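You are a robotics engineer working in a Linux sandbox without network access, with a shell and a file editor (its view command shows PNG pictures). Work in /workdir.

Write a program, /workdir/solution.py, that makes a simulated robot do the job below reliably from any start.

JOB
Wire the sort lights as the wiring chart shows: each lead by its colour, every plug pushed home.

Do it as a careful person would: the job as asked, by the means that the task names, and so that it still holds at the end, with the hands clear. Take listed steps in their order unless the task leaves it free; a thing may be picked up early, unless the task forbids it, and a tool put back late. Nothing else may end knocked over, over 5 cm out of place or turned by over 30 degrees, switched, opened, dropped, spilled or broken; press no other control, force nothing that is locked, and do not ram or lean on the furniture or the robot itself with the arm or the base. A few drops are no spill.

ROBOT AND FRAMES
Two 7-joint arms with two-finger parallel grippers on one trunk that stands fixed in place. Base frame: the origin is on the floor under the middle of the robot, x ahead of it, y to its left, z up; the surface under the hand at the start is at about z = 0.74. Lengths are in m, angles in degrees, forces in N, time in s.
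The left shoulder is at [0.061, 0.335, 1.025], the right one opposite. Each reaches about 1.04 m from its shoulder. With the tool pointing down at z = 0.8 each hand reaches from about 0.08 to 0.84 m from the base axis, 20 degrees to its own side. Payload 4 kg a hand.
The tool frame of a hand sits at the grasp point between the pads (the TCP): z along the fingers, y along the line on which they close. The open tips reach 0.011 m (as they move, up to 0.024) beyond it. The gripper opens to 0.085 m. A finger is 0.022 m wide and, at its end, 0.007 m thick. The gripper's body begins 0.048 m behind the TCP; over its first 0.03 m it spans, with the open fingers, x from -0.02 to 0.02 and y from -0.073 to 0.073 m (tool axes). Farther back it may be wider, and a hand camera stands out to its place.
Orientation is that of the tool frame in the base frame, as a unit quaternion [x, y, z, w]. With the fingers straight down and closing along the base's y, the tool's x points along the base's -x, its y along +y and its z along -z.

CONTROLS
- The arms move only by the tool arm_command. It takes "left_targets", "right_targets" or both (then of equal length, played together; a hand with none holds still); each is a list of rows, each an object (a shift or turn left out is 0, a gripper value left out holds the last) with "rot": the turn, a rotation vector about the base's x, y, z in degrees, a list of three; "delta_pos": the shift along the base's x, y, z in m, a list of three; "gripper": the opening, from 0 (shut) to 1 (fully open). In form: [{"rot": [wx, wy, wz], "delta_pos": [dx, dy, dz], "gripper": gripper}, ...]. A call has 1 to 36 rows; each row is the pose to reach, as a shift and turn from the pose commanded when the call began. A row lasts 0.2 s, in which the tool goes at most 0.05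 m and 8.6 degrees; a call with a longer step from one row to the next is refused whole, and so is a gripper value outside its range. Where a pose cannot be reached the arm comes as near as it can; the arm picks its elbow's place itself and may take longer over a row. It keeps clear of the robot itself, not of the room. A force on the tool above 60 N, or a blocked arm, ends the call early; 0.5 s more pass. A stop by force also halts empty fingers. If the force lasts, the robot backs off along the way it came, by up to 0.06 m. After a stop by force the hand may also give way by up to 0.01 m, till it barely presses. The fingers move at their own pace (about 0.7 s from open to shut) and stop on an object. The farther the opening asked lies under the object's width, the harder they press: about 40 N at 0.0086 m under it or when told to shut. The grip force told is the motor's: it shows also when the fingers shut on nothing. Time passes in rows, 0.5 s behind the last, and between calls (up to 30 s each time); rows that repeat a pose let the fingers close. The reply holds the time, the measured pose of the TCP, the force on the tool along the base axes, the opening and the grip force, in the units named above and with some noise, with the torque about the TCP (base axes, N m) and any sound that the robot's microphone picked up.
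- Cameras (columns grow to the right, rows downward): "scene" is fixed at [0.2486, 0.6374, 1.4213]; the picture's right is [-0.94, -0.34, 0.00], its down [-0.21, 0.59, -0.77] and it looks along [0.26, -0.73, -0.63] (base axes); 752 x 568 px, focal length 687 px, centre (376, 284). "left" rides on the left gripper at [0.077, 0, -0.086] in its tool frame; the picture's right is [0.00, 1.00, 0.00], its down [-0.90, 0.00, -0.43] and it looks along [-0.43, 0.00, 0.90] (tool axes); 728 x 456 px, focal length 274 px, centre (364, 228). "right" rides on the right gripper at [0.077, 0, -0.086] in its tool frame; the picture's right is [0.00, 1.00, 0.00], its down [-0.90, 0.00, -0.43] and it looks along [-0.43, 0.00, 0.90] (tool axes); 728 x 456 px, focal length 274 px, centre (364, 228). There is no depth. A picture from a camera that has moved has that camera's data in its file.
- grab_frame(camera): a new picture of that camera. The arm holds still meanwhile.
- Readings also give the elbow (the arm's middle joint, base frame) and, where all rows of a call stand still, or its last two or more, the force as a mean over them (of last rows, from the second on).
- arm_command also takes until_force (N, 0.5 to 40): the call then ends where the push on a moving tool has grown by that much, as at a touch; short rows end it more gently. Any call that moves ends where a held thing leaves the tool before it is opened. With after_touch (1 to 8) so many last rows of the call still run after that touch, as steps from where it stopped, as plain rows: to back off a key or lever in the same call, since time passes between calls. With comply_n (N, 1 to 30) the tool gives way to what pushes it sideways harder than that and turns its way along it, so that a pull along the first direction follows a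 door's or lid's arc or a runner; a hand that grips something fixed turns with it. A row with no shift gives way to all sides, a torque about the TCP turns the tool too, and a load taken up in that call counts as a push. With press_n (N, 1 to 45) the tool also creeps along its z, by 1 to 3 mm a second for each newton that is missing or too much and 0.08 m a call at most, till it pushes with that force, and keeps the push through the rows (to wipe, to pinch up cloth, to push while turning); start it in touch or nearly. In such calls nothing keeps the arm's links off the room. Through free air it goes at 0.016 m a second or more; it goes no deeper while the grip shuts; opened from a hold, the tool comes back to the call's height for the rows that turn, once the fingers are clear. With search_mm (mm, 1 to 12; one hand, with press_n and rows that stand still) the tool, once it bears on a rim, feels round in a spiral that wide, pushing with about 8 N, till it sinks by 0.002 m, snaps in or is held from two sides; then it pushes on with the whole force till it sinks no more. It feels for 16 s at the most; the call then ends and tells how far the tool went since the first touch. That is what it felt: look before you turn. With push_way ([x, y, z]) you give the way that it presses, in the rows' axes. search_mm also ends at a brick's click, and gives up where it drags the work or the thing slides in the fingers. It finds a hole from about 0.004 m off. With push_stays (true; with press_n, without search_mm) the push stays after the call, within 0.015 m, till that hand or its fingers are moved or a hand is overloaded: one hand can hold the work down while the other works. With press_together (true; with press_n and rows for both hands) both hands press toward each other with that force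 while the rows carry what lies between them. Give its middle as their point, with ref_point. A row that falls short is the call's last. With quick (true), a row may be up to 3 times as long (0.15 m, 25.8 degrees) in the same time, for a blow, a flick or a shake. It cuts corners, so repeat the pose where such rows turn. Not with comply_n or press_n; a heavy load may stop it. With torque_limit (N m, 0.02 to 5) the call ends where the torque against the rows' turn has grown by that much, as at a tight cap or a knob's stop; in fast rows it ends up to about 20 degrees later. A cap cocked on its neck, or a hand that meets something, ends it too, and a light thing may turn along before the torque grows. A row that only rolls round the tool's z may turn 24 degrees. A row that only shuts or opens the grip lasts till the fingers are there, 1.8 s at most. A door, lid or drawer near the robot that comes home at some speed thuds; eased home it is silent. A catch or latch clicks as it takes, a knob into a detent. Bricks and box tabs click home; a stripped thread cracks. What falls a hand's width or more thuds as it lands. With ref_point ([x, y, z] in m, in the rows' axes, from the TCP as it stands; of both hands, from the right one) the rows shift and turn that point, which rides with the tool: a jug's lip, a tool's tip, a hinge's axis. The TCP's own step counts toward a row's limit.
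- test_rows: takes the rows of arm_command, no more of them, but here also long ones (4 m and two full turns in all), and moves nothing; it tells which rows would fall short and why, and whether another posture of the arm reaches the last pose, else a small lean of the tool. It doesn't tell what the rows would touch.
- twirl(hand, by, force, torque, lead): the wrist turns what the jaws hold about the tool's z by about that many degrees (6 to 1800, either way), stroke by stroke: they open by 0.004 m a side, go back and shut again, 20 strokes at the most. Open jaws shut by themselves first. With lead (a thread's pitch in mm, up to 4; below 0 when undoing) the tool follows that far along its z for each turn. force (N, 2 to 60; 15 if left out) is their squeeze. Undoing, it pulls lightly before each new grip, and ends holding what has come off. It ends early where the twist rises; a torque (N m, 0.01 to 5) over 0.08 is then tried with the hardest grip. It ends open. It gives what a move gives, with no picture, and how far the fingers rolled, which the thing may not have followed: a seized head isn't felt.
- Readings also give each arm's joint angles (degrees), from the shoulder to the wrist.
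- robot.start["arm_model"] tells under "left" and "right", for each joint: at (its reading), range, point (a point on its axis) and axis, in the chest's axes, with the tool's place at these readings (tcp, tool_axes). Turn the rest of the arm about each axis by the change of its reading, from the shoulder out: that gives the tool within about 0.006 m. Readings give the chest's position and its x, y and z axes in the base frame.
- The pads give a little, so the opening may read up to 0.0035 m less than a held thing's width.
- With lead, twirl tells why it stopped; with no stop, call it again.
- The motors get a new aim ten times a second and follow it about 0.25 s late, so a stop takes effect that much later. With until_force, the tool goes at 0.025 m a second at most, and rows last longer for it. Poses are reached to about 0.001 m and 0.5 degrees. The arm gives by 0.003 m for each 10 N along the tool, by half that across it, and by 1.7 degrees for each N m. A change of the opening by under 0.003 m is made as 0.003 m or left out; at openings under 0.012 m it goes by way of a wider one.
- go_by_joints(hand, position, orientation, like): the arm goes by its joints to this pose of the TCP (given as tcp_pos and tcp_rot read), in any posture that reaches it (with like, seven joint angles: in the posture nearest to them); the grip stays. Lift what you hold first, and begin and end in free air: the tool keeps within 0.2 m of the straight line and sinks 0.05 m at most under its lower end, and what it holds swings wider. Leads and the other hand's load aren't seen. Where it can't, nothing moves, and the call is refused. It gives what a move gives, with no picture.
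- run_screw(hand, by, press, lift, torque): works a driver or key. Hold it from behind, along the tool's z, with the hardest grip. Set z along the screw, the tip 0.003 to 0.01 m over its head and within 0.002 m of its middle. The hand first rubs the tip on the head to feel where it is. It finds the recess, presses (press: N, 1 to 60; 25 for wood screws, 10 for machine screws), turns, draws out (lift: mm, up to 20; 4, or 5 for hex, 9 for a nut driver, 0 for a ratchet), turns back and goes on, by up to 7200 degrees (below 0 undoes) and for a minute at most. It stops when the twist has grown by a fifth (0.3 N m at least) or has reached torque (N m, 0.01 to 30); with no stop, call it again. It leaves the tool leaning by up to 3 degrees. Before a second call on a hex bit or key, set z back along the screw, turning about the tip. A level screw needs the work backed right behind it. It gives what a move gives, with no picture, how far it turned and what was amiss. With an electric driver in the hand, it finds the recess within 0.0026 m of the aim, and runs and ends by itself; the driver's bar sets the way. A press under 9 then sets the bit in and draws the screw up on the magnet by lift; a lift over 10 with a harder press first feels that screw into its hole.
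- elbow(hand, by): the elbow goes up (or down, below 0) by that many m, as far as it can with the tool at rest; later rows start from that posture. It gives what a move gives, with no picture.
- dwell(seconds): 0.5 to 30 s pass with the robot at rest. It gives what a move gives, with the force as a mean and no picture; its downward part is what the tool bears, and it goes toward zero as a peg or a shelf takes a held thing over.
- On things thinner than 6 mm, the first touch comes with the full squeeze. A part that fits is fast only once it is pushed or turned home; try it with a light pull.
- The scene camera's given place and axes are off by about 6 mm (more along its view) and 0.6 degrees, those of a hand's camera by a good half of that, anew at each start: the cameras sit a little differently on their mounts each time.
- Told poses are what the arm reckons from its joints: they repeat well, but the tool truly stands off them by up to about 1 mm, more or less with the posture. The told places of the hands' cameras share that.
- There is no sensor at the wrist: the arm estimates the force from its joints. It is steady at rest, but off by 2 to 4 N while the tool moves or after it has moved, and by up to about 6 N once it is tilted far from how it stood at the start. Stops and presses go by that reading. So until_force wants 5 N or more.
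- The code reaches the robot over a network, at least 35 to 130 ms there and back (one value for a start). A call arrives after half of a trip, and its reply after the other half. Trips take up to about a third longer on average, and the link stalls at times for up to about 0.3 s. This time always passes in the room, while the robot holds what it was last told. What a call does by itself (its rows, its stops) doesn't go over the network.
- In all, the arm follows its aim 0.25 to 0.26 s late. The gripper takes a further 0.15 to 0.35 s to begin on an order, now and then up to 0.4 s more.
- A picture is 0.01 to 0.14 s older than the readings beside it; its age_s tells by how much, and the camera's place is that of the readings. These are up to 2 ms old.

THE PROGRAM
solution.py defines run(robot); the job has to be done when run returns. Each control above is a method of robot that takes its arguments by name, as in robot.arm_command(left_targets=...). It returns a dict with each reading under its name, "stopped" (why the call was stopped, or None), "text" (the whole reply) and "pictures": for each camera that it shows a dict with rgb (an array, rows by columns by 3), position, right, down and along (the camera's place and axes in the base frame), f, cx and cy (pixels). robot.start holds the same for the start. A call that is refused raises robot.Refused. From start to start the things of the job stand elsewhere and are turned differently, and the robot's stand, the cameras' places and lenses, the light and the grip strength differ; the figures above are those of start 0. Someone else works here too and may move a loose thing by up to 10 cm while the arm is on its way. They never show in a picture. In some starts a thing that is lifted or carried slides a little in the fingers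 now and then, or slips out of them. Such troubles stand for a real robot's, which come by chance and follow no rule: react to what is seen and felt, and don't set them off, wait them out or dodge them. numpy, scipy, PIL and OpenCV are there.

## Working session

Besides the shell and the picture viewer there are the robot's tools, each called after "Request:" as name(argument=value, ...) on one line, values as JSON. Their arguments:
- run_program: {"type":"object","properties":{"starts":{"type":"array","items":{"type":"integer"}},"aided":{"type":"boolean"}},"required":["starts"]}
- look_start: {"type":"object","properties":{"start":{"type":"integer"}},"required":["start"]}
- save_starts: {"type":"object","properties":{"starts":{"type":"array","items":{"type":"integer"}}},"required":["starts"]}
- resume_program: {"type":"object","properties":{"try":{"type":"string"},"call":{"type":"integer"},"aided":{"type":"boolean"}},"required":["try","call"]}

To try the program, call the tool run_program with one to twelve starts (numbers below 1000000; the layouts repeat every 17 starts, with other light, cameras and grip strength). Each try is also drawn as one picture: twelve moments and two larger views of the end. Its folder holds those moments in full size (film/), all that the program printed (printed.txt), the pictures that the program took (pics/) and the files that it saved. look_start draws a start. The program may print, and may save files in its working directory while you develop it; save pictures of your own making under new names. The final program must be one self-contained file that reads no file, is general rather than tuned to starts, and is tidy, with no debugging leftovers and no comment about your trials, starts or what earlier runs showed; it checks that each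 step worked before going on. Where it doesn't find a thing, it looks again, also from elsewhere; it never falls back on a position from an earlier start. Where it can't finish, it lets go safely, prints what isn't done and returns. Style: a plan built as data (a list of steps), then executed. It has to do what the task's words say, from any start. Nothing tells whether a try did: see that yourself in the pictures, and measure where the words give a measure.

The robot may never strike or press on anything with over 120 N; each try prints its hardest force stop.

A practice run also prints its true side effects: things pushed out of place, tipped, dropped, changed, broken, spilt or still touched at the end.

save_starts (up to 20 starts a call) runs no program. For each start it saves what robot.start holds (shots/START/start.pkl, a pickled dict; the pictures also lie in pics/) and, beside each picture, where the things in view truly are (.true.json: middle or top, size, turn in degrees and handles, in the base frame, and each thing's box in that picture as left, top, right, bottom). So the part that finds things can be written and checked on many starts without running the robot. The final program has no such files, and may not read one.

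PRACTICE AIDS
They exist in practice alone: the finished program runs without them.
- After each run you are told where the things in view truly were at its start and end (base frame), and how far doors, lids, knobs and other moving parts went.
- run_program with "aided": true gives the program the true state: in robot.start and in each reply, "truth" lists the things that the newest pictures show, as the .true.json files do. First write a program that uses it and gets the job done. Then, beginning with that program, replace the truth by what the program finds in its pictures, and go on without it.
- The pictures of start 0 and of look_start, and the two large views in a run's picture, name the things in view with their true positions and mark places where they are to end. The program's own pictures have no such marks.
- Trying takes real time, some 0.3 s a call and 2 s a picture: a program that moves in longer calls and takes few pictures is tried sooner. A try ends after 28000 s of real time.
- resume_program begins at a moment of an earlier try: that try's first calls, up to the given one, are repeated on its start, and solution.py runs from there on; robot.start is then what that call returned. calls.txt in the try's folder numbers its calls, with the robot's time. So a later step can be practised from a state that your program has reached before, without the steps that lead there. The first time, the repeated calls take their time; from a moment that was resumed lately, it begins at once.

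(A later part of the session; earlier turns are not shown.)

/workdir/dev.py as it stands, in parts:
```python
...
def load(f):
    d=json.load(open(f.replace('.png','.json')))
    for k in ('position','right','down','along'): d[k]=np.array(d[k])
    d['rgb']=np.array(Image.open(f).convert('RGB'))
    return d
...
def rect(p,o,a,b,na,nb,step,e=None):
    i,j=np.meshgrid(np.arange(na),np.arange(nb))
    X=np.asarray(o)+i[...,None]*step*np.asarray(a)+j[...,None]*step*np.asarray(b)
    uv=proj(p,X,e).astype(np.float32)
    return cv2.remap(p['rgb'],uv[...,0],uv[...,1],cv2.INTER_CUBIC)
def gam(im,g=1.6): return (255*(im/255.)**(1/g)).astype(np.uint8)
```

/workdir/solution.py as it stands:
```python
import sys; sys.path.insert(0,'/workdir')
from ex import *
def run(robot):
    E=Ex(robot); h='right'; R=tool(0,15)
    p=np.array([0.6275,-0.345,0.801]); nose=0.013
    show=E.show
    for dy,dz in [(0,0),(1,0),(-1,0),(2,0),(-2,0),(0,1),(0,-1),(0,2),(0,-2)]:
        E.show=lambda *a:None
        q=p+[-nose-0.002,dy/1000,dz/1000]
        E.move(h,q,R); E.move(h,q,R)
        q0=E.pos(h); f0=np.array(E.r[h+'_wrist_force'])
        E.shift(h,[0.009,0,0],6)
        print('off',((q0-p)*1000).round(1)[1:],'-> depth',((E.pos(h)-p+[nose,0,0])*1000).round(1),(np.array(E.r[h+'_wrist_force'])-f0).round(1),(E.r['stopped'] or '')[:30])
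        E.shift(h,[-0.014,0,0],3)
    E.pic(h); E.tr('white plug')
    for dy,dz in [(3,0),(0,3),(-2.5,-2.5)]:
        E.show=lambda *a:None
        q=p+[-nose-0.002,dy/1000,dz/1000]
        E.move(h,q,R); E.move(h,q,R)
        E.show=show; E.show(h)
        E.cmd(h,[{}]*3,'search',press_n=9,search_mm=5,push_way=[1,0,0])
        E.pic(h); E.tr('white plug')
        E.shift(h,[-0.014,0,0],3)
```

Request:
resume_program(try="006_start0", call=88, aided=true)

```text
start 0: the program ran to its end; ended at 155 s after 52 calls; force stops 0; side effects: light white lead b is still touched; picture: runs/007_start0/film.png
truly, at the start (base frame, m): red lead middle [0.487, 0.227, 0.743]; red plug middle [0.595, 0.295, 0.746], turned -94.0 degrees; red plug middle [0.585, 0.145, 0.746], turned -94.0 degrees; grey lead middle [0.495, -0.001, 0.743]; grey plug middle [0.595, 0.033, 0.745], turned -93.0 degrees; grey plug middle [0.589, -0.077, 0.745], turned -93.0 degrees; yellow lead middle [0.41, -0.114, 0.743]; yellow plug middle [0.511, -0.069, 0.747], turned -90.0 degrees; yellow plug middle [0.511, -0.159, 0.747], turned -90.0 degrees; white lead middle [0.438, -0.27, 0.743]; white plug middle [0.535, -0.212, 0.747], turned -85.0 degrees; white plug middle [0.543, -0.311, 0.747], turned -85.0 degrees
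truly, at the end (base frame, m): red lead middle [0.487, 0.227, 0.743]; red plug middle [0.595, 0.295, 0.746], turned -94.0 degrees; red plug middle [0.585, 0.145, 0.746], turned -94.0 degrees; grey lead middle [0.534, 0.087, 0.752]; grey plug middle [0.634, 0.165, 0.78], turned -90.0 degrees; grey plug middle [0.589, -0.058, 0.745], turned -132.0 degrees; yellow lead middle [0.41, -0.114, 0.743]; yellow plug middle [0.511, -0.069, 0.747], turned -90.0 degrees; yellow plug middle [0.511, -0.159, 0.747], turned -90.0 degrees; white lead middle [0.49, -0.319, 0.754]; white plug middle [0.538, -0.212, 0.747], turned -57.0 degrees; white plug middle [0.617, -0.345, 0.781], turned -90.0 degrees; wiring chart middle [0.885, -0.077, 0.873], turned -88.0 degrees
3, -0.4012, 1.3371]  
search 135.9 [0.6239, -0.3451, 0.8028] [  0.2 -13.    0.4] F [-1.5, -0.1, -1.1] T [-0.25, -0.16, -0.18] w 0.0172 39.9 el [0.3421, -0.4129, 1.326] stopped in row 3 (right hand): it sank and bears again, or is held from two sides; the commanded pose is now the measured one ['the right tool went since the first touch: [0.008, -0.0027, 0.0023]', 'stopped in row 3 (right hand): it sank and bears again, or is held from two sides; the commanded pose is now the measured one']
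    white plug [0.538, -0.212, 0.747] -58.0 90 [0.74, 0.754]
    white plug [0.631, -0.345, 0.781] -90.0 87 [0.773, 0.789]
 137.1 [0.61, -0.3448, 0.8026] [  0.2 -13.    0.4] F [1.1, 0.9, -1.0] T [-0.36, 0.17, -0.07] w 0.0168 39.5 el [0.3349, -0.413, 1.3328]  
 138.6 [0.6134, -0.3452, 0.8032] [ -0.3 -15.2   0.1] F [-0.6, 0.3, -1.1] T [-0.02, 0.08, -0.15] w 0.0168 39.6 el [0.3319, -0.4059, 1.3369]  
search 145.7 [0.6242, -0.345, 0.8022] [  0.1 -14.4   0.5] F [-0.4, 1.3, -0.5] T [-0.15, 0.1, -0.12] w 0.0168 39.8 el [0.339, -0.4129, 1.3292] stopped in row 3 (right hand): it sank and bears again, or is held from two sides; the commanded pose is now the measured one ['the right tool went since the first touch: [0.004, -0.0002, 0.0001]', 'stopped in row 3 (right hand): it sank and bears again, or is held from two sides; the commanded pose is now the measured one']
    white plug [0.538, -0.212, 0.747] -57.0 90 [0.74, 0.754]
    white plug [0.632, -0.345, 0.781] -90.0 88 [0.773, 0.788]
 147.0 [0.6106, -0.3452, 0.8022] [  0.1 -14.5   0.5] F [2.0, 0.2, -0.2] T [-0.04, 0.45, -0.19] w 0.0168 39.9 el [0.332, -0.412, 1.3349]  
 148.5 [0.6127, -0.3476, 0.7983] [  0.1 -15.2   0.2] F [-0.1, 0.7, -0.4] T [-0.17, 0.12, 0.04] w 0.0168 39.8 el [0.3341, -0.4109, 1.3339]  
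search 153.7 [0.6243, -0.3449, 0.8027] [  0.2 -13.3   0.2] F [-1.3, 1.7, -1.0] T [-0.51, 0.06, -0.2] w 0.0168 39.9 el [0.3409, -0.4151, 1.3259] stopped in row 3 (right hand): it sank and bears again, or is held from two sides; the commanded pose is now the measured one ['the right tool went since the first touch: [0.0085, 0.0026, 0.0046]', 'stopped in row 3 (right hand): it sank and bears again, or is held from two sides; the commanded pose is now the measured one']
    white plug [0.538, -0.212, 0.747] -57.0 90 [0.74, 0.754]
    white plug [0.631, -0.345, 0.781] -90.0 88 [0.773, 0.789]
 154.9 [0.6105, -0.3449, 0.8026] [  0.2 -13.4   0.2] F [2.3, 1.0, -0.5] T [-0.27, 0.46, -0.15] w 0.0168 39.9 el [0.3341, -0.4138, 1.3329]
```

```bash
cd /workdir; cat runs/007_start0/printed.txt | sed 's/T \[[^]]*\]//;s/el \[[^]]*\]//' | cut -c1-330 | head -75
```

```text
off [-0.5 -0.4] -> depth [5.4 0.3 0.6] [-6.4  1.1  0.5] 
off [0.3 0.2] -> depth [4.7 0.6 0.3] [-5.6 -0.3  2.4] 
off [-1.3  0. ] -> depth [ 1.6 -1.1 -1.8] [-8.  -1.1  3. ] 
off [1.5 0.3] -> depth [4.8 0.8 0.3] [-4.  -1.5  1.6] 
off [-1.4 -0.3] -> depth [ 1.3 -1.6 -0.9] [-9.8  0.3  2. ] 
off [-0.4  1.4] -> depth [5.  0.4 0.2] [-6.4 -0.1  1.5] 
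off [-0.3 -1.2] -> depth [ 2.8  0.2 -1.3] [-8.9 -1.5  3.7] 
off [0.7 1.5] -> depth [4.9 0.3 0.4] [-5.4  0.8  1. ] 
off [-0.3 -1.7] -> depth [ 2.8  0.3 -1.2] [-8.1 -0.2  3.5] 
    white plug [0.538, -0.212, 0.747] -58.0 90 [0.74, 0.754]
    white plug [0.615, -0.346, 0.778] -90.0 90 [0.771, 0.785]
 129.9 [0.6113, -0.3424, 0.8009] [ -0.4 -15.1   0. ] F [0.7, -0.5, -1.2]  w 0.0168 39.9   
search 135.9 [0.6239, -0.3451, 0.8028] [  0.2 -13.    0.4] F [-1.5, -0.1, -1.1]  w 0.0172 39.9  stopped in row 3 (right hand): it sank and bears again, or is held from two sides; the commanded pose is now the measured one ['the right tool went since the first touch: [0.008, -0.0027, 0.0023]', 'stopped in row 3 (right hand): it s
    white plug [0.538, -0.212, 0.747] -58.0 90 [0.74, 0.754]
    white plug [0.631, -0.345, 0.781] -90.0 87 [0.773, 0.789]
 137.1 [0.61, -0.3448, 0.8026] [  0.2 -13.    0.4] F [1.1, 0.9, -1.0]  w 0.0168 39.5   
 138.6 [0.6134, -0.3452, 0.8032] [ -0.3 -15.2   0.1] F [-0.6, 0.3, -1.1]  w 0.0168 39.6   
search 145.7 [0.6242, -0.345, 0.8022] [  0.1 -14.4   0.5] F [-0.4, 1.3, -0.5]  w 0.0168 39.8  stopped in row 3 (right hand): it sank and bears again, or is held from two sides; the commanded pose is now the measured one ['the right tool went since the first touch: [0.004, -0.0002, 0.0001]', 'stopped in row 3 (right hand): it san
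    white plug [0.538, -0.212, 0.747] -57.0 90 [0.74, 0.754]
    white plug [0.632, -0.345, 0.781] -90.0 88 [0.773, 0.788]
 147.0 [0.6106, -0.3452, 0.8022] [  0.1 -14.5   0.5] F [2.0, 0.2, -0.2]  w 0.0168 39.9   
 148.5 [0.6127, -0.3476, 0.7983] [  0.1 -15.2   0.2] F [-0.1, 0.7, -0.4]  w 0.0168 39.8   
search 153.7 [0.6243, -0.3449, 0.8027] [  0.2 -13.3   0.2] F [-1.3, 1.7, -1.0]  w 0.0168 39.9  stopped in row 3 (right hand): it sank and bears again, or is held from two sides; the commanded pose is now the measured one ['the right tool went since the first touch: [0.0085, 0.0026, 0.0046]', 'stopped in row 3 (right hand): it sa
    white plug [0.538, -0.212, 0.747] -57.0 90 [0.74, 0.754]
    white plug [0.631, -0.345, 0.781] -90.0 88 [0.773, 0.789]
 154.9 [0.6105, -0.3449, 0.8026] [  0.2 -13.4   0.2] F [2.3, 1.0, -0.5]  w 0.0168 39.9   
```

```bash
cd /workdir
cat > kin.py <<'EOF'
import numpy as np
from scipy.spatial.transform import Rotation as Rot
UP=np.array([0,0,1.])
def tool_axes(yaw, tilt):
    return (Rot.from_euler('ZY',[yaw,-tilt],degrees=True)*Rot.from_quat([0,1,0,0])).as_matrix()
class Chain:
    def __init__(s,m,chest,axes):
        C=np.array(axes,float).T; o=np.array(chest)
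        s.rest=np.radians(m['at']); s.range=np.radians(m['range'])
        s.points=np.array(m['point'])@C.T+o; s.axes=np.array(m['axis'])@C.T; s.axes/=np.linalg.norm(s.axes,axis=1,keepdims=True)
        s.tcp=C@m['tcp']+o; s.R=C@np.array(m['tool_axes']).T
    def fk(s,q):
        Rs=Rot.from_rotvec(s.axes*(q-s.rest)[:,None]).as_matrix()
        R=np.eye(3);t=np.zeros(3);P=[];A=[]
        for Ri,p,a in zip(Rs,s.points,s.axes):
            P.append(R@p+t);A.append(R@a)
            t=t+R@(p-Ri@p);R=R@Ri
        return R@s.tcp+t,R@s.R,np.array(P),np.array(A)
    def ik(s,pos,R,swing,q):
        q=q.copy()
        for _ in range(40):
            p,Rq,P,A=s.fk(q)
            side=np.cross(UP,pos-0.31*R[:,2]-P[1]); side/=np.linalg.norm(side)
            err=np.r_[pos-p,0.3*Rot.from_matrix(R@Rq.T).as_rotvec(),swing-side@(P[3]-P[1])]
            if np.abs(err).max()<3e-4: return q,P[3]
            J=np.vstack([np.cross(A,p-P).T,0.3*A.T,np.cross(A,P[3]-P)@side*(np.arange(7)<3)])
            dq=J.T@np.linalg.solve(J@J.T+1e-4*np.eye(7),err)
            q+=dq*min(1,0.5/np.abs(dq).max())
        return None,None
if __name__=='__main__':
    import pickle
    s=pickle.load(open('shots/0/start.pkl','rb'))
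    np.set_printoptions(suppress=True,linewidth=200)
    c=Chain(s['arm_model']['right'],s['chest position'],s['chest axes'])
    print(c.fk(np.radians([-32.8, 62.8, -66.3, 96.4, 62.9, 65.9, 128.7]))[0],c.fk(c.rest)[2][3])
    for pos,yaw in [((0.68,-0.395,0.80),0),((0.63,-0.345,0.80),0),((0.63,-0.225,0.80),0),((0.63,-0.065,0.80),0),((0.68,0.035,0.80),0),((0.59,-0.396,0.767),34),((0.51,-0.39,0.767),-30),((0.374,-0.179,0.767),28),((0.55,-0.1,0.767),80),((0.55,-0.1,0.767),-80),((0.55,-0.3,0.767),80),((0.55,-0.3,0.767),-80)]:
        print(pos,yaw)
        for sw in (-0.2,-0.1,0,0.1,0.2):
            q,e=c.ik(np.array(pos),tool_axes(yaw,15),sw,c.rest)
            print('   ',sw,None if q is None else (np.degrees(q).round(0),e.round(2)))
EOF
python3 kin.py
```

```text
[ 0.54305287 -0.30813959  0.79028878] [ 0.16672982 -0.35103336  1.4313    ]
(0.68, -0.395, 0.8) 0
    -0.2 (array([-37.,  66., -65.,  83.,  72.,  58., 140.]), array([ 0.36, -0.57,  1.2 ]))
    -0.1 (array([-24.,  52., -31.,  84.,  37.,  38., 160.]), array([ 0.36, -0.47,  1.29]))
    0 (array([ -6.,  47.,   1.,  85.,  -5.,  33., 191.]), array([ 0.37, -0.37,  1.31]))
    0.1 (array([ 12.,  51.,  33.,  85., -44.,  41., 219.]), array([ 0.38, -0.27,  1.29]))
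    0.2 (array([ 26.,  64.,  67.,  86., -73.,  62., 235.]), array([ 0.41, -0.17,  1.21]))
(0.63, -0.345, 0.8) 0
    -0.2 (array([-35.,  59., -60.,  95.,  71.,  51., 129.]), array([ 0.35, -0.54,  1.24]))
    -0.1 (array([-20.,  47., -30.,  96.,  41.,  33., 148.]), array([ 0.34, -0.44,  1.32]))
    0 (array([ -1.,  42.,   1.,  97.,  -3.,  26., 184.]), array([ 0.34, -0.34,  1.34]))
    0.1 (array([ 18.,  45.,  33.,  97., -45.,  34., 219.]), array([ 0.35, -0.24,  1.32]))
    0.2 (array([ 33.,  57.,  63.,  98., -71.,  53., 236.]), array([ 0.36, -0.14,  1.25]))
(0.63, -0.225, 0.8) 0
    -0.2 (array([-20.,  61., -61.,  93.,  73.,  56., 115.]), array([ 0.4 , -0.46,  1.24]))
    -0.1 (array([ -6.,  48., -30.,  93.,  45.,  36., 132.]), array([ 0.37, -0.37,  1.31]))
    0 (array([ 13.,  43.,   1.,  94.,   5.,  28., 164.]), array([ 0.34, -0.27,  1.33]))
    0.1 (array([ 32.,  46.,  33.,  95., -38.,  34., 199.]), array([ 0.32, -0.17,  1.31]))
    0.2 (array([ 47.,  58.,  63.,  96., -68.,  52., 219.]), array([ 0.31, -0.07,  1.24]))
(0.63, -0.065, 0.8) 0
    -0.2 (array([ -1.,  68., -67.,  80.,  78.,  68., 105.]), array([ 0.45, -0.35,  1.19]))
    -0.1 (array([ 12.,  53., -31.,  80.,  47.,  46., 119.]), array([ 0.39, -0.27,  1.28]))
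    0 (array([ 29.,  49.,   1.,  81.,  10.,  37., 144.]), array([ 0.34, -0.18,  1.3 ]))
    0.1 (array([ 47.,  52.,  34.,  82., -30.,  40., 174.]), array([ 0.29, -0.09,  1.28]))
    0.2 (array([ 61.,  66.,  69.,  83., -66.,  59., 195.]), array([0.26, 0.  , 1.19]))
(0.68, 0.035, 0.8) 0
    -0.2 None
    -0.1 (array([ 20.,  67., -41.,  53.,  52.,  63., 122.]), array([ 0.42, -0.21,  1.2 ]))
    0 (array([ 35.,  61.,   2.,  54.,   9.,  53., 142.]), array([ 0.36, -0.13,  1.23]))
    0.1 (array([ 50.,  65.,  43.,  55., -36.,  58., 164.]), array([ 0.31, -0.04,  1.2 ]))
    0.2 None
(0.59, -0.396, 0.767) 34
    -0.2 (array([-46.,  61., -56.,  99.,  61.,  41., 178.]), array([ 0.31, -0.6 ,  1.23]))
    -0.1 (array([-31.,  49., -28.,  99.,  22.,  26., 209.]), array([ 0.33, -0.5 ,  1.3 ]))
    0 (array([-13.,  45.,   1., 100., -27.,  27., 251.]), array([ 0.35, -0.4 ,  1.32]))
    0.1 (array([  6.,  48.,  31., 101., -58.,  40., 275.]), array([ 0.37, -0.3 ,  1.31]))
    0.2 (array([ 21.,  59.,  59., 102., -77.,  61., 286.]), array([ 0.4 , -0.21,  1.24]))
(0.51, -0.39, 0.767) -30
    -0.2 (array([-39.,  53., -54., 118.,  85.,  47.,  79.]), array([ 0.32, -0.55,  1.28]))
    -0.1 (array([-23.,  42., -28., 118.,  73.,  26.,  86.]), array([ 0.32, -0.45,  1.34]))
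    0 (array([ -2.,  38.,   1., 119.,  32.,  11., 122.]), array([ 0.32, -0.35,  1.36]))
    0.1 (array([ 19.,  41.,  31., 120., -56.,  16., 206.]), array([ 0.33, -0.25,  1.34]))
    0.2 (array([ 35.,  52.,  58., 121., -78.,  36., 225.]), array([ 0.34, -0.15,  1.28]))
(0.374, -0.179, 0.767) 28
    -0.2 (array([-13.,  49., -55., 138., 103.,  38.,  83.]), array([ 0.36, -0.41,  1.31]))
    -0.1 (array([  3.,  37., -30., 139., 115.,  18.,  69.]), array([ 0.31, -0.32,  1.36]))
    0 (array([ 26.,  33.,   2., 140.,  13.,  -8., 170.]), array([ 0.27, -0.23,  1.38]))
    0.1 (array([  50.,   36.,   34.,  141., -111.,   22.,  293.]), array([ 0.23, -0.14,  1.36]))
    0.2 (array([  66.,   47.,   61.,  141., -100.,   42.,  282.]), array([ 0.19, -0.05,  1.31]))
(0.55, -0.1, 0.767) 80
    -0.2 (array([-14.,  63., -58.,  94.,  55.,  45., 199.]), array([ 0.42, -0.43,  1.22]))
    -0.1 (array([  0.,  51., -28.,  95.,  16.,  32., 229.]), array([ 0.38, -0.33,  1.29]))
    0 (array([ 18.,  47.,   1.,  95., -26.,  34., 264.]), array([ 0.35, -0.24,  1.31]))
    0.1 (array([ 36.,  50.,  31.,  96., -55.,  46., 286.]), array([ 0.32, -0.14,  1.29]))
    0.2 (array([ 51.,  61.,  60.,  97., -76.,  67., 297.]), array([ 0.3 , -0.05,  1.22]))
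(0.55, -0.1, 0.767) -80
    -0.2 (array([  4.,  72., -66.,  78.,  73.,  86.,  24.]), array([ 0.46, -0.31,  1.16]))
    -0.1 (array([ 17.,  57., -30.,  79.,  44.,  64.,  38.]), array([ 0.4 , -0.23,  1.25]))
    0 (array([34., 53.,  1., 80., 16., 54., 57.]), array([ 0.34, -0.15,  1.28]))
    0.1 (array([ 50.,  56.,  33.,  80., -15.,  54.,  80.]), array([ 0.29, -0.06,  1.26]))
    0.2 (array([ 64.,  70.,  68.,  81., -50.,  69., 104.]), array([0.24, 0.02, 1.16]))
(0.55, -0.3, 0.767) 80
    -0.2 (array([-38.,  61., -57.,  98.,  48.,  45., 225.]), array([ 0.34, -0.56,  1.23]))
    -0.1 (array([-24.,  49., -28.,  99.,  10.,  34., 256.]), array([ 0.35, -0.46,  1.3 ]))
    0 (array([ -5.,  45.,   1., 100., -27.,  37., 288.]), array([ 0.36, -0.36,  1.32]))
    0.1 (array([ 13.,  48.,  31., 101., -53.,  49., 309.]), array([ 0.37, -0.26,  1.3 ]))
    0.2 (array([ 29.,  59.,  59., 101., -71.,  69., 320.]), array([ 0.38, -0.16,  1.24]))
(0.55, -0.3, 0.767) -80
    -0.2 (array([-19.,  62., -57.,  96.,  71.,  70.,  35.]), array([ 0.41, -0.46,  1.23]))
    -0.1 (array([ -5.,  50., -28.,  97.,  50.,  51.,  48.]), array([ 0.38, -0.36,  1.3 ]))
    0 (array([14., 46.,  1., 98., 22., 39., 70.]), array([ 0.35, -0.26,  1.32]))
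    0.1 (array([ 32.,  49.,  31.,  99., -12.,  38.,  99.]), array([ 0.33, -0.17,  1.3 ]))
    0.2 (array([ 47.,  60.,  60.,  99., -47.,  49., 128.]), array([ 0.32, -0.07,  1.23]))
```

```bash
cd /workdir
cat > t2.py <<'EOF'
from dev import *
P='runs/002_start0/pics/'
e=np.r_[np.array([0.734,-2.77,12.1])/1000,np.radians([-0.503,-0.176,-0.160])]
out=[]
for nm,c in [('015_left',(0.6502,0.291,.7804)),('006_left',(.6496,.1659,.7807)),('013_left',(.6494,.0561,.7808)),('010_left',(.6495,-.0039,.7806)),('010_left',(.649,-.0636,.7806)),('010_left',(.6535,-.1619,.7798))]:
    p=load(P+nm+'.png')
    im=gam(rect(p,[c[0],c[1]+0.012,c[2]+0.012],[0,-1,0],[0,0,-1],240,240,0.0001,e))
    for k in range(0,240,20): cv2.line(im,(0,k),(8 if k!=120 else 20,k),(0,255,255),1); cv2.line(im,(k,0),(k,8 if k!=120 else 20),(0,255,255),1)
    out.append(im)
p=load(P+'008_left.png')
big=gam(rect(p,[0.6495,0.23,0.87],[0,-1,0],[0,0,-1],1440,420,1/3000,e))
for k in range(0,420,30): cv2.line(big,(0,k),(20,k),(0,255,255),1)
for k in range(0,1440,30): cv2.line(big,(k,400),(k,420 if k%150 else 380),(0,255,255),1)
Image.fromarray(np.vstack([np.hstack(out),big])).save('v/a.png')
EOF
python3 t2.py
```

```text
(no output)
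```

View /workdir/v/a.png

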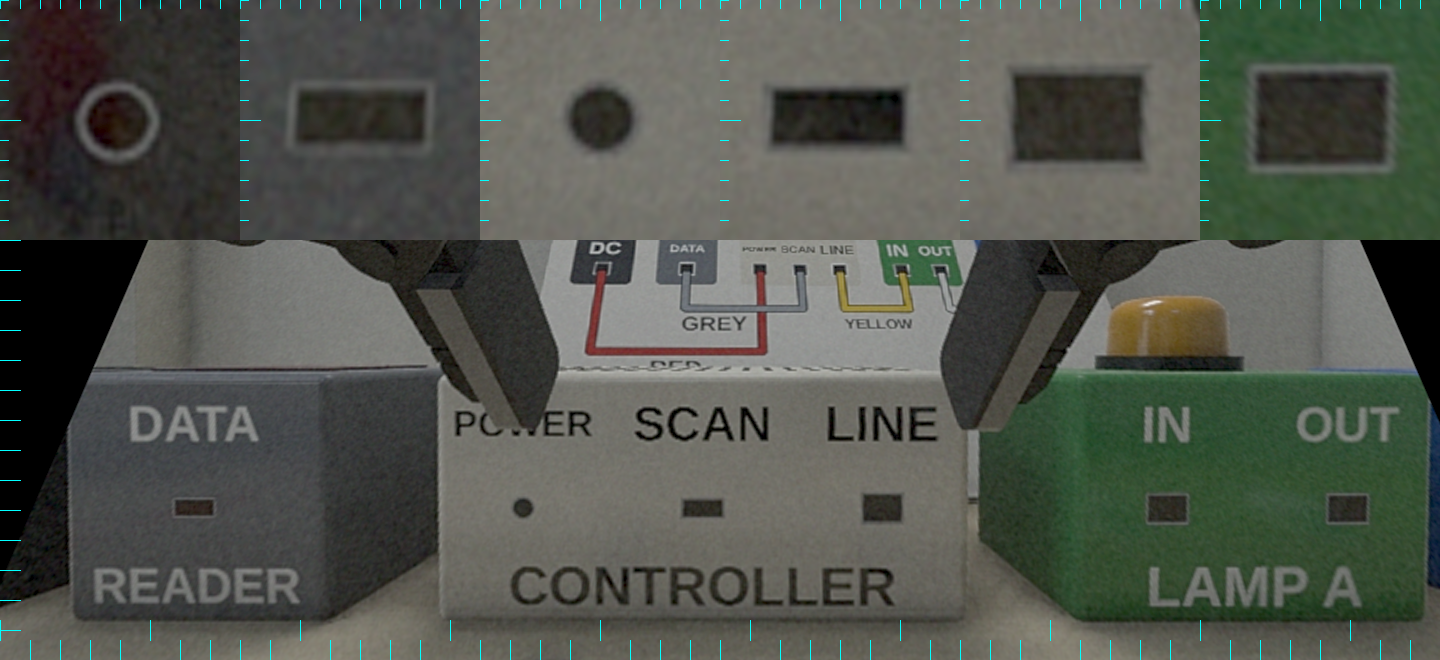

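```bash
cd /workdir
mkdir -p parts; cat > parts/p0_head.py <<'EOF'
"""Wire the sort lights as the wiring chart shows.

The hand cameras find the row of boxes and are calibrated on its sockets. Then each plug is picked up,
lined up with its socket, felt into it, pushed home and inspected.
"""
from collections import namedtuple

import cv2
import numpy as np
from scipy import ndimage
from scipy.optimize import least_squares
from scipy.spatial.transform import Rotation

# ---------------------------------------------------------------------------------------------------
# The job and its things. Lengths are in m, angles in degrees and forces in N.
# ---------------------------------------------------------------------------------------------------

CHART = {
    "red": ("SUPPLY DC", "CONTROLLER POWER"),
    "grey": ("READER DATA", "CONTROLLER SCAN"),
    "yellow": ("CONTROLLER LINE", "LAMP A IN"),
    "white": ("LAMP A OUT", "LAMP B IN"),
}

# Width and height of a plug's body, length of its nose, and width and height of its socket's opening.
Kind = namedtuple("Kind", "width height nose hole is_round")
BARREL = Kind(0.013, 0.013, 0.010, (0.0065, 0.0065), True)
USB = Kind(0.017, 0.011, 0.009, (0.013, 0.0055), False)
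RJ45 = Kind(0.017, 0.014, 0.013, (0.0127, 0.009), False)
KINDS = {"red": BARREL, "grey": USB, "yellow": RJ45, "white": RJ45}
BODY = 0.030
SLEEVE = 0.010

# How far to the left of lamp B's socket each socket is looked for.
SOCKETS = {
    "SUPPLY DC": 0.635, "READER DATA": 0.510, "CONTROLLER POWER": 0.400, "CONTROLLER SCAN": 0.340,
    "CONTROLLER LINE": 0.280, "LAMP A IN": 0.185, "LAMP A OUT": 0.125, "LAMP B IN": 0.0,
}
LEAD_OF = {socket: colour for colour, ends in CHART.items() for socket in ends}
ROW_ENDS = (-0.055, 0.678)
LAMP_PITCH = 0.155
BOX_HEIGHT = 0.085
SOCKET_HEIGHT = 0.040
TABLE = 0.74

TILT = 15.0
UP = np.array([0.0, 0.0, 1.0])


class Setback(Exception):
    """A step did not work out; it may be tried anew."""


def unit(vector):
    return vector / np.linalg.norm(vector)


def heading(yaw):
    return np.array([np.cos(np.radians(yaw)), np.sin(np.radians(yaw)), 0.0])


def yaw_of(vector):
    return float(np.degrees(np.arctan2(vector[1], vector[0])))


def wrap(angle):
    return (angle + 180.0) % 360.0 - 180.0


def frame(yaw, pitch=0.0, roll=0.0):
    """Axes (ahead, left, up) as columns; a positive pitch lifts the nose."""
    return Rotation.from_euler("ZYX", [yaw, -pitch, roll], degrees=True).as_matrix()


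def tool_axes(yaw, tilt=TILT):
    """The tool pointing down and, by tilt, ahead, with its camera trailing."""
    return frame(yaw, tilt) @ np.diag([-1.0, 1.0, -1.0])


def turn_between(axes, to):
    return Rotation.from_matrix(to @ axes.T).as_rotvec(degrees=True)


def turned(axes, turn):
    return Rotation.from_rotvec(turn, degrees=True).as_matrix() @ axes

EOF
cat > parts/p1_robot.py <<'EOF'

# ---------------------------------------------------------------------------------------------------
# The robot
# ---------------------------------------------------------------------------------------------------

FULL_OPENING = 0.085
WRIST_LENGTH = 0.31


def tip_reach(opening):
    """How far the fingertips stand out beyond the TCP."""
    return 0.024 - 0.013 * ((opening - 0.010) / 0.075) ** 2


def finger_outline(opening):
    """Corners of the finger on the tool's +y side with its links, in the tool frame."""
    half, tip = opening / 2, tip_reach(opening)
    profile = [(0.011, half, tip), (0.011, half + 0.007, tip), (0.011, half + 0.013, tip - 0.012),
               (0.011, half, tip - 0.038), (0.014, half + 0.034, tip - 0.052),
               (0.020, 0.058 + 0.18 * opening, -0.075), (0.020, 0.005, -0.075)]
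    return np.array([(sign * x, y, z) for x, y, z in profile for sign in (1, -1)])


class Chain:
    """An arm's kinematics, for choosing a posture before the arm is moved."""

    def __init__(self, model, chest, chest_axes):
        chest_axes = np.array(chest_axes, float).T
        self.rest = np.radians(model["at"])
        self.limits = np.array(model["range"])
        self.points = np.array(model["point"]) @ chest_axes.T + chest
        self.axes = np.array([unit(chest_axes @ axis) for axis in model["axis"]])
        self.tcp = chest_axes @ model["tcp"] + chest
        self.tool = chest_axes @ np.array(model["tool_axes"]).T

    def forward(self, joints):
        """The tool's place and axes, and a point and the direction of each joint's axis."""
        turns = Rotation.from_rotvec(self.axes * (joints - self.rest)[:, None]).as_matrix()
        turn, shift, points, axes = np.eye(3), np.zeros(3), [], []
        for own, point, axis in zip(turns, self.points, self.axes):
            points.append(turn @ point + shift)
            axes.append(turn @ axis)
            shift = shift + turn @ (point - own @ point)
            turn = turn @ own
        return turn @ self.tcp + shift, turn @ self.tool, np.array(points), np.array(axes)

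    def solve(self, pos, axes, swing, joints):
        """Joint angles and elbow for a pose, the elbow swung that far to the left; None if out of reach."""
        left = unit(np.cross(UP, pos - WRIST_LENGTH * axes[:, 2] - self.points[1]))
        for _ in range(30):
            tcp, tool, points, joint_axes = self.forward(joints)
            miss = np.r_[pos - tcp, 0.3 * np.radians(turn_between(tool, axes)),
                         swing - left @ (points[3] - points[1])]
            if np.abs(miss).max() < 5e-4:
                return joints, points[3]
            slope = np.vstack([np.cross(joint_axes, tcp - points).T, 0.3 * joint_axes.T,
                               np.cross(joint_axes, points[3] - points) @ left * (np.arange(7) < 3)])
            step = slope.T @ np.linalg.solve(slope @ slope.T + 1e-4 * np.eye(7), miss)
            joints = joints + step * min(1.0, 0.5 / np.abs(step).max())
        return None

    def posture(self, poses, elbow_span):
        """The best posture for going through the poses: (spare angle, joint angles at the first pose).

        The last joint's stops lie where the tool heads as the forearm does, so a path has to stay on one side
        of them. The wrist also has to stay bent, and the elbow within its span of y.
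        """
        best = (-np.inf, None)
        for swing in (0.0, 0.06, -0.06, 0.12, -0.12, 0.18, -0.18, 0.23, -0.23):
            joints, path = self.rest, []
            for pos, axes in poses:
                found = self.solve(pos, axes, swing, joints)
                if found is None or not elbow_span[0] < found[1][1] < elbow_span[1]:
                    break
                joints = found[0]
                path.append(np.degrees(joints))
            else:
                path = np.array(path)
                path += wrap(path[0]) - path[0]
                spare = min((path - self.limits[:, 0]).min(), (self.limits[:, 1] - path).min(),
                            path[:, 5].min() - 10.0, path[:, 3].min() - 20.0)
                spare = min(spare, 25.0) - 30.0 * abs(swing)
                if spare > best[0]:
                    best = (spare, path[0])
        return best


class Arm:
    """One arm with its hand and camera. It keeps count of the commanded pose, which the rows start from."""

    def __init__(self, robot, side):
        self.robot, self.side = robot, side
        self.reply = start = robot.start
        self.chain = Chain(start["arm_model"][side], np.array(start["chest position"]), start["chest axes"])
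        self.aim_pos, self.aim_axes = self.pos, self.axes
        self.mount = np.zeros(6)
        self.sockets = {}

    @property
    def pos(self):
        return np.array(self.reply[self.side + "_tcp_pos"])

    @property
    def axes(self):
        return Rotation.from_quat(self.reply[self.side + "_tcp_rot"]).as_matrix()

    @property
    def force(self):
        return np.array(self.reply[self.side + "_wrist_force"])

    @property
    def opening(self):
        return self.reply[self.side + "_gripper_width"]

    @property
    def heard_snap(self):
        return any(line.startswith("heard") and ("snap" in line or "click" in line)
                   for line in self.reply["text"].splitlines())

    def play(self, poses, opening=None, **options):
        """Runs one call whose rows are the given poses."""
        rows = [{"delta_pos": (pos - self.aim_pos).tolist(), "rot": turn_between(self.aim_axes, axes).tolist()}
                for pos, axes in poses]
        if opening is not None:
            rows[0]["gripper"] = opening / FULL_OPENING
        self.reply = self.robot.arm_command(**{self.side + "_targets": rows}, **options)
        self.aim_pos, self.aim_axes = (self.pos, self.axes) if self.reply["stopped"] else poses[-1]

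    def line_to(self, pos, axes, step, turn_step=6.0):
        turn = turn_between(self.aim_axes, axes)
        count = int(max(np.linalg.norm(pos - self.aim_pos) / step, np.linalg.norm(turn) / turn_step)) + 1
        return [(self.aim_pos + share * (pos - self.aim_pos), turned(self.aim_axes, share * turn))
                for share in np.arange(1, count + 1) / count]

    def move(self, pos, axes=None, step=0.03, opening=None, **options):
        """Goes in a straight line through free air, and checks that the tool got there."""
        axes = self.aim_axes if axes is None else axes
        poses = self.line_to(pos, axes, step)
        for first in range(0, len(poses), 36):
            self.play(poses[first:first + 36], opening, **options)
            if self.reply["stopped"]:
                raise Setback(f"the {self.side} hand was {self.reply['stopped']}")
        if np.linalg.norm(self.pos - pos) > 0.004 or np.linalg.norm(turn_between(self.axes, axes)) > 2.0:
            self.aim_pos, self.aim_axes = self.pos, self.axes
            raise Setback(f"the {self.side} hand fell short of its aim")

    def grip(self, opening):
        self.play([(self.aim_pos, self.aim_axes)], opening)

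    def take_posture(self, pos, axes, joints):
        try:
            self.reply = self.robot.go_by_joints(
                hand=self.side, position=pos.tolist(), orientation=Rotation.from_matrix(axes).as_quat().tolist(),
                like=joints.tolist())
        except self.robot.Refused as refusal:
            raise Setback(f"the {self.side} arm cannot take its posture: {refusal}") from None
        if self.reply["stopped"] or np.linalg.norm(self.pos - pos) > 0.004:
            self.aim_pos, self.aim_axes = self.pos, self.axes
            raise Setback(f"the {self.side} arm did not reach its posture")
        self.aim_pos, self.aim_axes = pos, axes

    def look(self):
        picture = self.robot.grab_frame(camera=self.side)["pictures"][self.side]
        return View(picture, self.mount, self.pos, self.axes, self.opening)

EOF
cat > parts/p2_view.py <<'EOF'

# ---------------------------------------------------------------------------------------------------
# Pictures
# ---------------------------------------------------------------------------------------------------

class View:
    """A hand camera's picture. mount is that camera's error (shift, turn), shared by all its pictures."""

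    def __init__(self, picture, mount, tool_pos, tool_axes, opening):
        self.rgb = np.asarray(picture["rgb"], np.float32)
        self.told_pos = np.array(picture["position"])
        self.told_axes = Rotation.from_matrix(np.column_stack(
            [picture["right"], picture["down"], picture["along"]])).as_matrix()
        self.focal = picture["f"]
        self.centre = np.array([picture["cx"], picture["cy"]]) - 0.5
        self.mount = mount
        self.tool_pos, self.tool_axes, self.opening = tool_pos, tool_axes, opening

    def pose(self, mount=None):
        mount = self.mount if mount is None else mount
        return (self.told_pos + self.told_axes @ mount[:3],
                self.told_axes @ Rotation.from_rotvec(mount[3:]).as_matrix())

    def project(self, points, mount=None):
        pos, axes = self.pose(mount)
        local = (points - pos) @ axes
        return self.centre + self.focal * local[..., :2] / np.maximum(local[..., 2:], 1e-3)

    def sample(self, points, image=None):
        """The picture's values at a grid of points in the room; 0 outside the picture."""
        pixels = self.project(points).astype(np.float32)
        return cv2.remap(self.rgb if image is None else image, pixels[..., 0], pixels[..., 1], cv2.INTER_LINEAR)

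    def clear_of_fingers(self, margin):
        """1 where the picture is at least margin pixels away from the fingers and its own border, else 0."""
        clear = np.ones(self.rgb.shape[:2], np.uint8)
        for side in (1, -1):
            corners = self.tool_pos + (finger_outline(self.opening) * [1, side, 1]) @ self.tool_axes.T
            cv2.fillConvexPoly(clear, cv2.convexHull(np.round(self.project(corners)).astype(np.int32)), 0)
        return (ndimage.distance_transform_edt(np.pad(clear, 1))[1:-1, 1:-1] > margin).astype(np.float32)


def grid(origin, down, downs, right, rights):
    """Points for a picture of a plane: its rows run along down, its columns along right."""
    return origin + np.multiply.outer(downs, down)[:, None] + np.multiply.outer(rights, right)[None]


def spread(reach, step):
    count = int(round(reach / step))
    return np.arange(-count, count + 1) * step


class Row:
    """The row of boxes: the foot of lamp B's front under its socket, and the heading into the fronts."""

    def __init__(self, foot, yaw):
        self.foot, self.yaw = foot, yaw
        self.ahead, self.left = heading(yaw), heading(yaw + 90.0)

    def point(self, ahead, left, up):
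        return self.foot + ahead * self.ahead + left * self.left + up * UP

    def local(self, points):
        return (points - self.foot) @ frame(self.yaw)

    def socket(self, name):
        return self.point(0.0, SOCKETS[name], SOCKET_HEIGHT)


def find_row(view):
    """Finds the row roughly, by the front feet of the green and the blue lamp."""
    step = 0.002
    plane = grid(TABLE * UP, heading(0), np.arange(0.35, 0.95, step), heading(90), np.arange(-0.8, 0.5, step))
    red, green, blue = np.moveaxis(view.sample(plane, cv2.GaussianBlur(view.rgb, (0, 0), 1.0)), -1, 0)
    feet = []
    for mask in (green > 1.3 * np.maximum(red, blue) + 3, (blue > 1.6 * red + 3) & (blue > 1.25 * green)):
        labels, count = ndimage.label(ndimage.binary_opening(mask, iterations=2))
        blobs = [plane[labels == label] for label in range(1, count + 1)]
        blobs = [blob for blob in blobs if len(blob) * step ** 2 > 0.004]
        if not blobs:
            return None
        blob = min(blobs, key=lambda points: points[:, 0].min())
        near = np.percentile(blob[:, 0], 0.5)
        feet.append(np.array([near, blob[blob[:, 0] < near + 0.015, 1].mean(), TABLE]))
    if abs(np.linalg.norm(feet[0] - feet[1]) - LAMP_PITCH) > 0.02:
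        return None
    return Row(feet[1], yaw_of(feet[0] - feet[1]) - 90.0)

EOF
cat > collect.py <<'EOF'
import sys,pickle; sys.path.insert(0,'/workdir')
exec(open('/workdir/parts/p0_head.py').read()+open('/workdir/parts/p1_robot.py').read()+open('/workdir/parts/p2_view.py').read())
VIEWS={'left':[(-0.09,0.50,0.10,30,35),(-0.07,0.57,0.09,0,42),(-0.035,0.51,0.11,0,8),(-0.03,0.34,0.11,0,8),(-0.07,0.33,0.09,0,42),(-0.09,0.38,0.10,-20,35)],
       'right':[(-0.09,0.14,0.10,-30,35),(-0.07,0.07,0.09,0,42),(-0.035,0.125,0.11,0,8),(-0.03,0.28,0.11,0,8),(-0.07,0.30,0.09,0,42),(-0.09,0.25,0.10,20,35)]}
def run(robot):
    arms={s:Arm(robot,s) for s in ('left','right')}
    data=[]; truth={}
    def look(a,tag):
        r=robot.grab_frame(camera=a.side); p=r['pictures'][a.side]
        for t in r['truth']:
            if 'plug' in t['name']: truth[(t['name'],tuple(t['centre']))]=t
        data.append(dict(side=a.side,tag=tag,pic=p,pos=a.pos,axes=a.axes,w=a.opening,truth=r['truth']))
        print(tag,a.reply['clock'],a.pos,a.reply[a.side+'_joint angles'],a.reply[a.side+'_elbow'],[l for l in a.reply['text'].split('\n') if not l.startswith(('left','right','clock','chest'))])
        return View(p,a.mount,a.pos,a.axes,a.opening)
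    def goto(a,poses,span):
        sp,q=a.chain.posture(poses,span); print('posture',round(sp,1),q.round(0))
        a.take_posture(*poses[0],q)
    for s,y in (('right',-0.20),('left',0.25)):
        a=arms[s]; goto(a,[(np.array([0.47,y,1.06]),tool_axes(0,8))],(-0.38,0.6)); v=look(a,'over')
        if s=='right': row=find_row(v); print(row.foot,row.yaw)
    row=Row(row.foot,0)
    span=(row.foot[1]-0.13,row.foot[1]+0.95)
    park={'left':np.array([0.40,0.38,1.05]),'right':np.array([0.40,-0.28,1.05])}
    for s in ('right','left'):
        a=arms[s]; o=arms['left' if s=='right' else 'right']
        goto(o,[(park[o.side],tool_axes(0,0))],span)
        poses=[(row.point(*v[:3]),tool_axes(v[3],v[4])) for v in VIEWS[s]]
        poses=[(poses[0][0]+[-0.02,0,0.13],poses[0][1])]+poses
        goto(a,poses,span)
        for p,R in poses[1:]:
            a.move(p,R); look(a,'socket')
        for (n,c),t in list(truth.items()):
            if (n.split()[0] in ('red','grey'))!=(s=='left'): continue
            yaw=t['yaw']+90; p=np.array([c[0],c[1],0.817])-heading(yaw)*0.0085
            if p[0]>row.foot[0]-0.05: p=p-heading(yaw)*0.015
            R=tool_axes(yaw)
            a.move(np.r_[a.aim_pos[:2],0.96],opening=0.032)
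            try:
                goto(a,[(np.r_[p[:2],0.96],R),(p,R)],span)
                a.move(p); look(a,'hover')
            except Exception as e: print('FAILED',e)
        a.move(np.r_[a.aim_pos[:2],0.98],opening=0.085)
    pickle.dump(data,open('data.pkl','wb'))
EOF
cp collect.py solution.py
```

```text
(no output)
```

Request:
run_program(starts=[3], aided=true)

```text
start 3: the program ran to its end; ended at 146 s after 66 calls; force stops 0; side effects: none; picture: runs/008_start3/film.png
truly, at the start (base frame, m): red lead middle [0.485, 0.374, 0.743]; red plug middle [0.601, 0.427, 0.746], turned -102.0 degrees; red plug middle [0.571, 0.28, 0.746], turned -101.0 degrees; grey lead middle [0.528, 0.112, 0.743]; grey plug middle [0.626, 0.172, 0.745], turned -88.0 degrees; grey plug middle [0.63, 0.062, 0.745], turned -88.0 degrees; yellow lead middle [0.569, -0.065, 0.743]; yellow plug middle [0.67, -0.021, 0.747], turned -91.0 degrees; yellow plug middle [0.669, -0.111, 0.747], turned -91.0 degrees; white lead middle [0.431, -0.16, 0.742]; white plug middle [0.542, -0.14, 0.747], turned -106.0 degrees; white plug middle [0.515, -0.236, 0.747], turned -106.0 degrees
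truly, at the end (base frame, m): red lead middle [0.485, 0.374, 0.743]; red plug middle [0.601, 0.427, 0.746], turned -102.0 degrees; red plug middle [0.571, 0.28, 0.746], turned -101.0 degrees; grey lead middle [0.528, 0.112, 0.743]; grey plug middle [0.626, 0.172, 0.745], turned -88.0 degrees; grey plug middle [0.63, 0.062, 0.745], turned -88.0 degrees; yellow lead middle [0.569, -0.065, 0.743]; yellow plug middle [0.67, -0.021, 0.747], turned -91.0 degrees; yellow plug middle [0.669, -0.111, 0.747], turned -91.0 degrees; white lead middle [0.431, -0.16, 0.742]; white plug middle [0.542, -0.14, 0.747], turned -106.0 degrees; white plug middle [0.515, -0.236, 0.747], turned -106.0 degrees; wiring chart middle [0.939, 0.016, 0.873], turned -92.0 degrees
 [0.3609, -0.3421, 1.3191] []
socket 29.2 [ 0.6687 -0.1208  0.8501] [-1.3, 60.1, -52.1, 65.2, 51.6, 68.7, 131.2] [0.4219, -0.3459, 1.2389] []
socket 31.8 [0.6746 0.0327 0.851 ] [19.8, 68.0, -48.3, 40.0, 50.4, 78.5, 130.4] [0.428, -0.2051, 1.1871] []
socket 34.5 [0.6342 0.0539 0.8297] [35.2, 52.2, -19.1, 87.5, 84.9, 42.1, 68.4] [0.3341, -0.144, 1.285] []
socket 36.3 [0.6142 0.0033 0.8396] [19.7, 44.5, -24.0, 99.6, 85.8, 23.3, 90.5] [0.338, -0.2368, 1.3271] []
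posture 25.0 [ 32.  43.   1.  60.   8.  64. 145.]
hover 42.8 [ 0.6467 -0.021   0.8167] [31.9, 51.7, 0.9, 70.9, 10.3, 45.3, 141.1] [0.3429, -0.16, 1.2861] []
posture 23.2 [ 11.  39. -23.  71.  25.  61. 141.]
hover 47.8 [ 0.646  -0.1104  0.8164] [12.9, 48.9, -19.3, 81.3, 32.1, 42.0, 132.5] [0.3689, -0.2652, 1.303] []
posture 23.2 [ 11.  27. -26.  93.  28.  55. 116.]
hover 53.7 [ 0.5337 -0.1379  0.8179] [16.3, 38.7, -17.9, 103.5, 40.2, 35.0, 102.1] [0.312, -0.2619, 1.3551] []
posture 15.2 [ -6.  20. -31. 105.  26.  49. 126.]
hover 59.8 [ 0.5078 -0.2338  0.8175] [4.8, 33.4, -17.8, 115.6, 44.9, 26.4, 105.6] [0.2901, -0.3172, 1.3772] []
posture 18.1 [  72.   38.  108.  102.  -36.   92. -140.]
posture 18.7 [-18.  40. -67. 103.  78.  71.  74.]
socket 89.3 [0.614  0.2529 0.8395] [-12.0, 53.6, -56.1, 107.2, 94.7, 66.4, 58.0] [0.3858, 0.4079, 1.2791] []
socket 91.1 [0.634  0.3231 0.8302] [-35.3, 54.3, -55.3, 120.5, 129.0, 43.9, 70.2] [0.3319, 0.532, 1.2751] []
socket 93.3 [0.6694 0.2631 0.8497] [-20.4, 60.8, -61.4, 73.9, 58.1, 68.5, 137.6] [0.3988, 0.4649, 1.2351] []
socket 95.1 [0.674  0.094  0.8491] [0.9, 64.0, -58.0, 60.9, 57.7, 73.4, 128.2] [0.4359, 0.333, 1.2141] []
socket 97.1 [0.6342 0.0838 0.8304] [5.3, 53.2, -45.2, 106.2, 109.7, 52.6, 61.0] [0.3931, 0.307, 1.2801] []
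socket 98.5 [0.6136 0.1333 0.84  ] [-10.8, 46.4, -45.7, 112.0, 106.3, 28.7, 87.6] [0.355, 0.3939, 1.318] []
posture 21.6 [   4.   28.   28.   91.  -26.   53. -135.]
hover 115.3 [0.5926 0.4283 0.8175] [-0.7, 39.6, 20.8, 100.9, -38.0, 33.5, -121.7] [0.3301, 0.339, 1.348] []
posture 20.0 [  42.   28.   55.  100.  -35.   53. -143.]
hover 121.0 [0.563  0.2817 0.8165] [30.8, 39.5, 39.2, 110.3, -53.9, 32.8, -125.5] [0.2958, 0.197, 1.347] []
posture 23.2 [  4.  33. -24.  82.  24.  55. 143.]
hover 139.2 [0.6174 0.1716 0.8168] [7.3, 43.7, -18.2, 92.6, 32.0, 34.9, 133.8] [0.3478, 0.2989, 1.3301] []
posture 25.0 [ 29.  37.   0.  71.   9.  59. 145.]
hover 144.4 [0.6213 0.0618 0.8167] [28.9, 47.0, -0.7, 81.6, 13.1, 39.3, 139.5] [0.3322, 0.186, 1.3119] []
```

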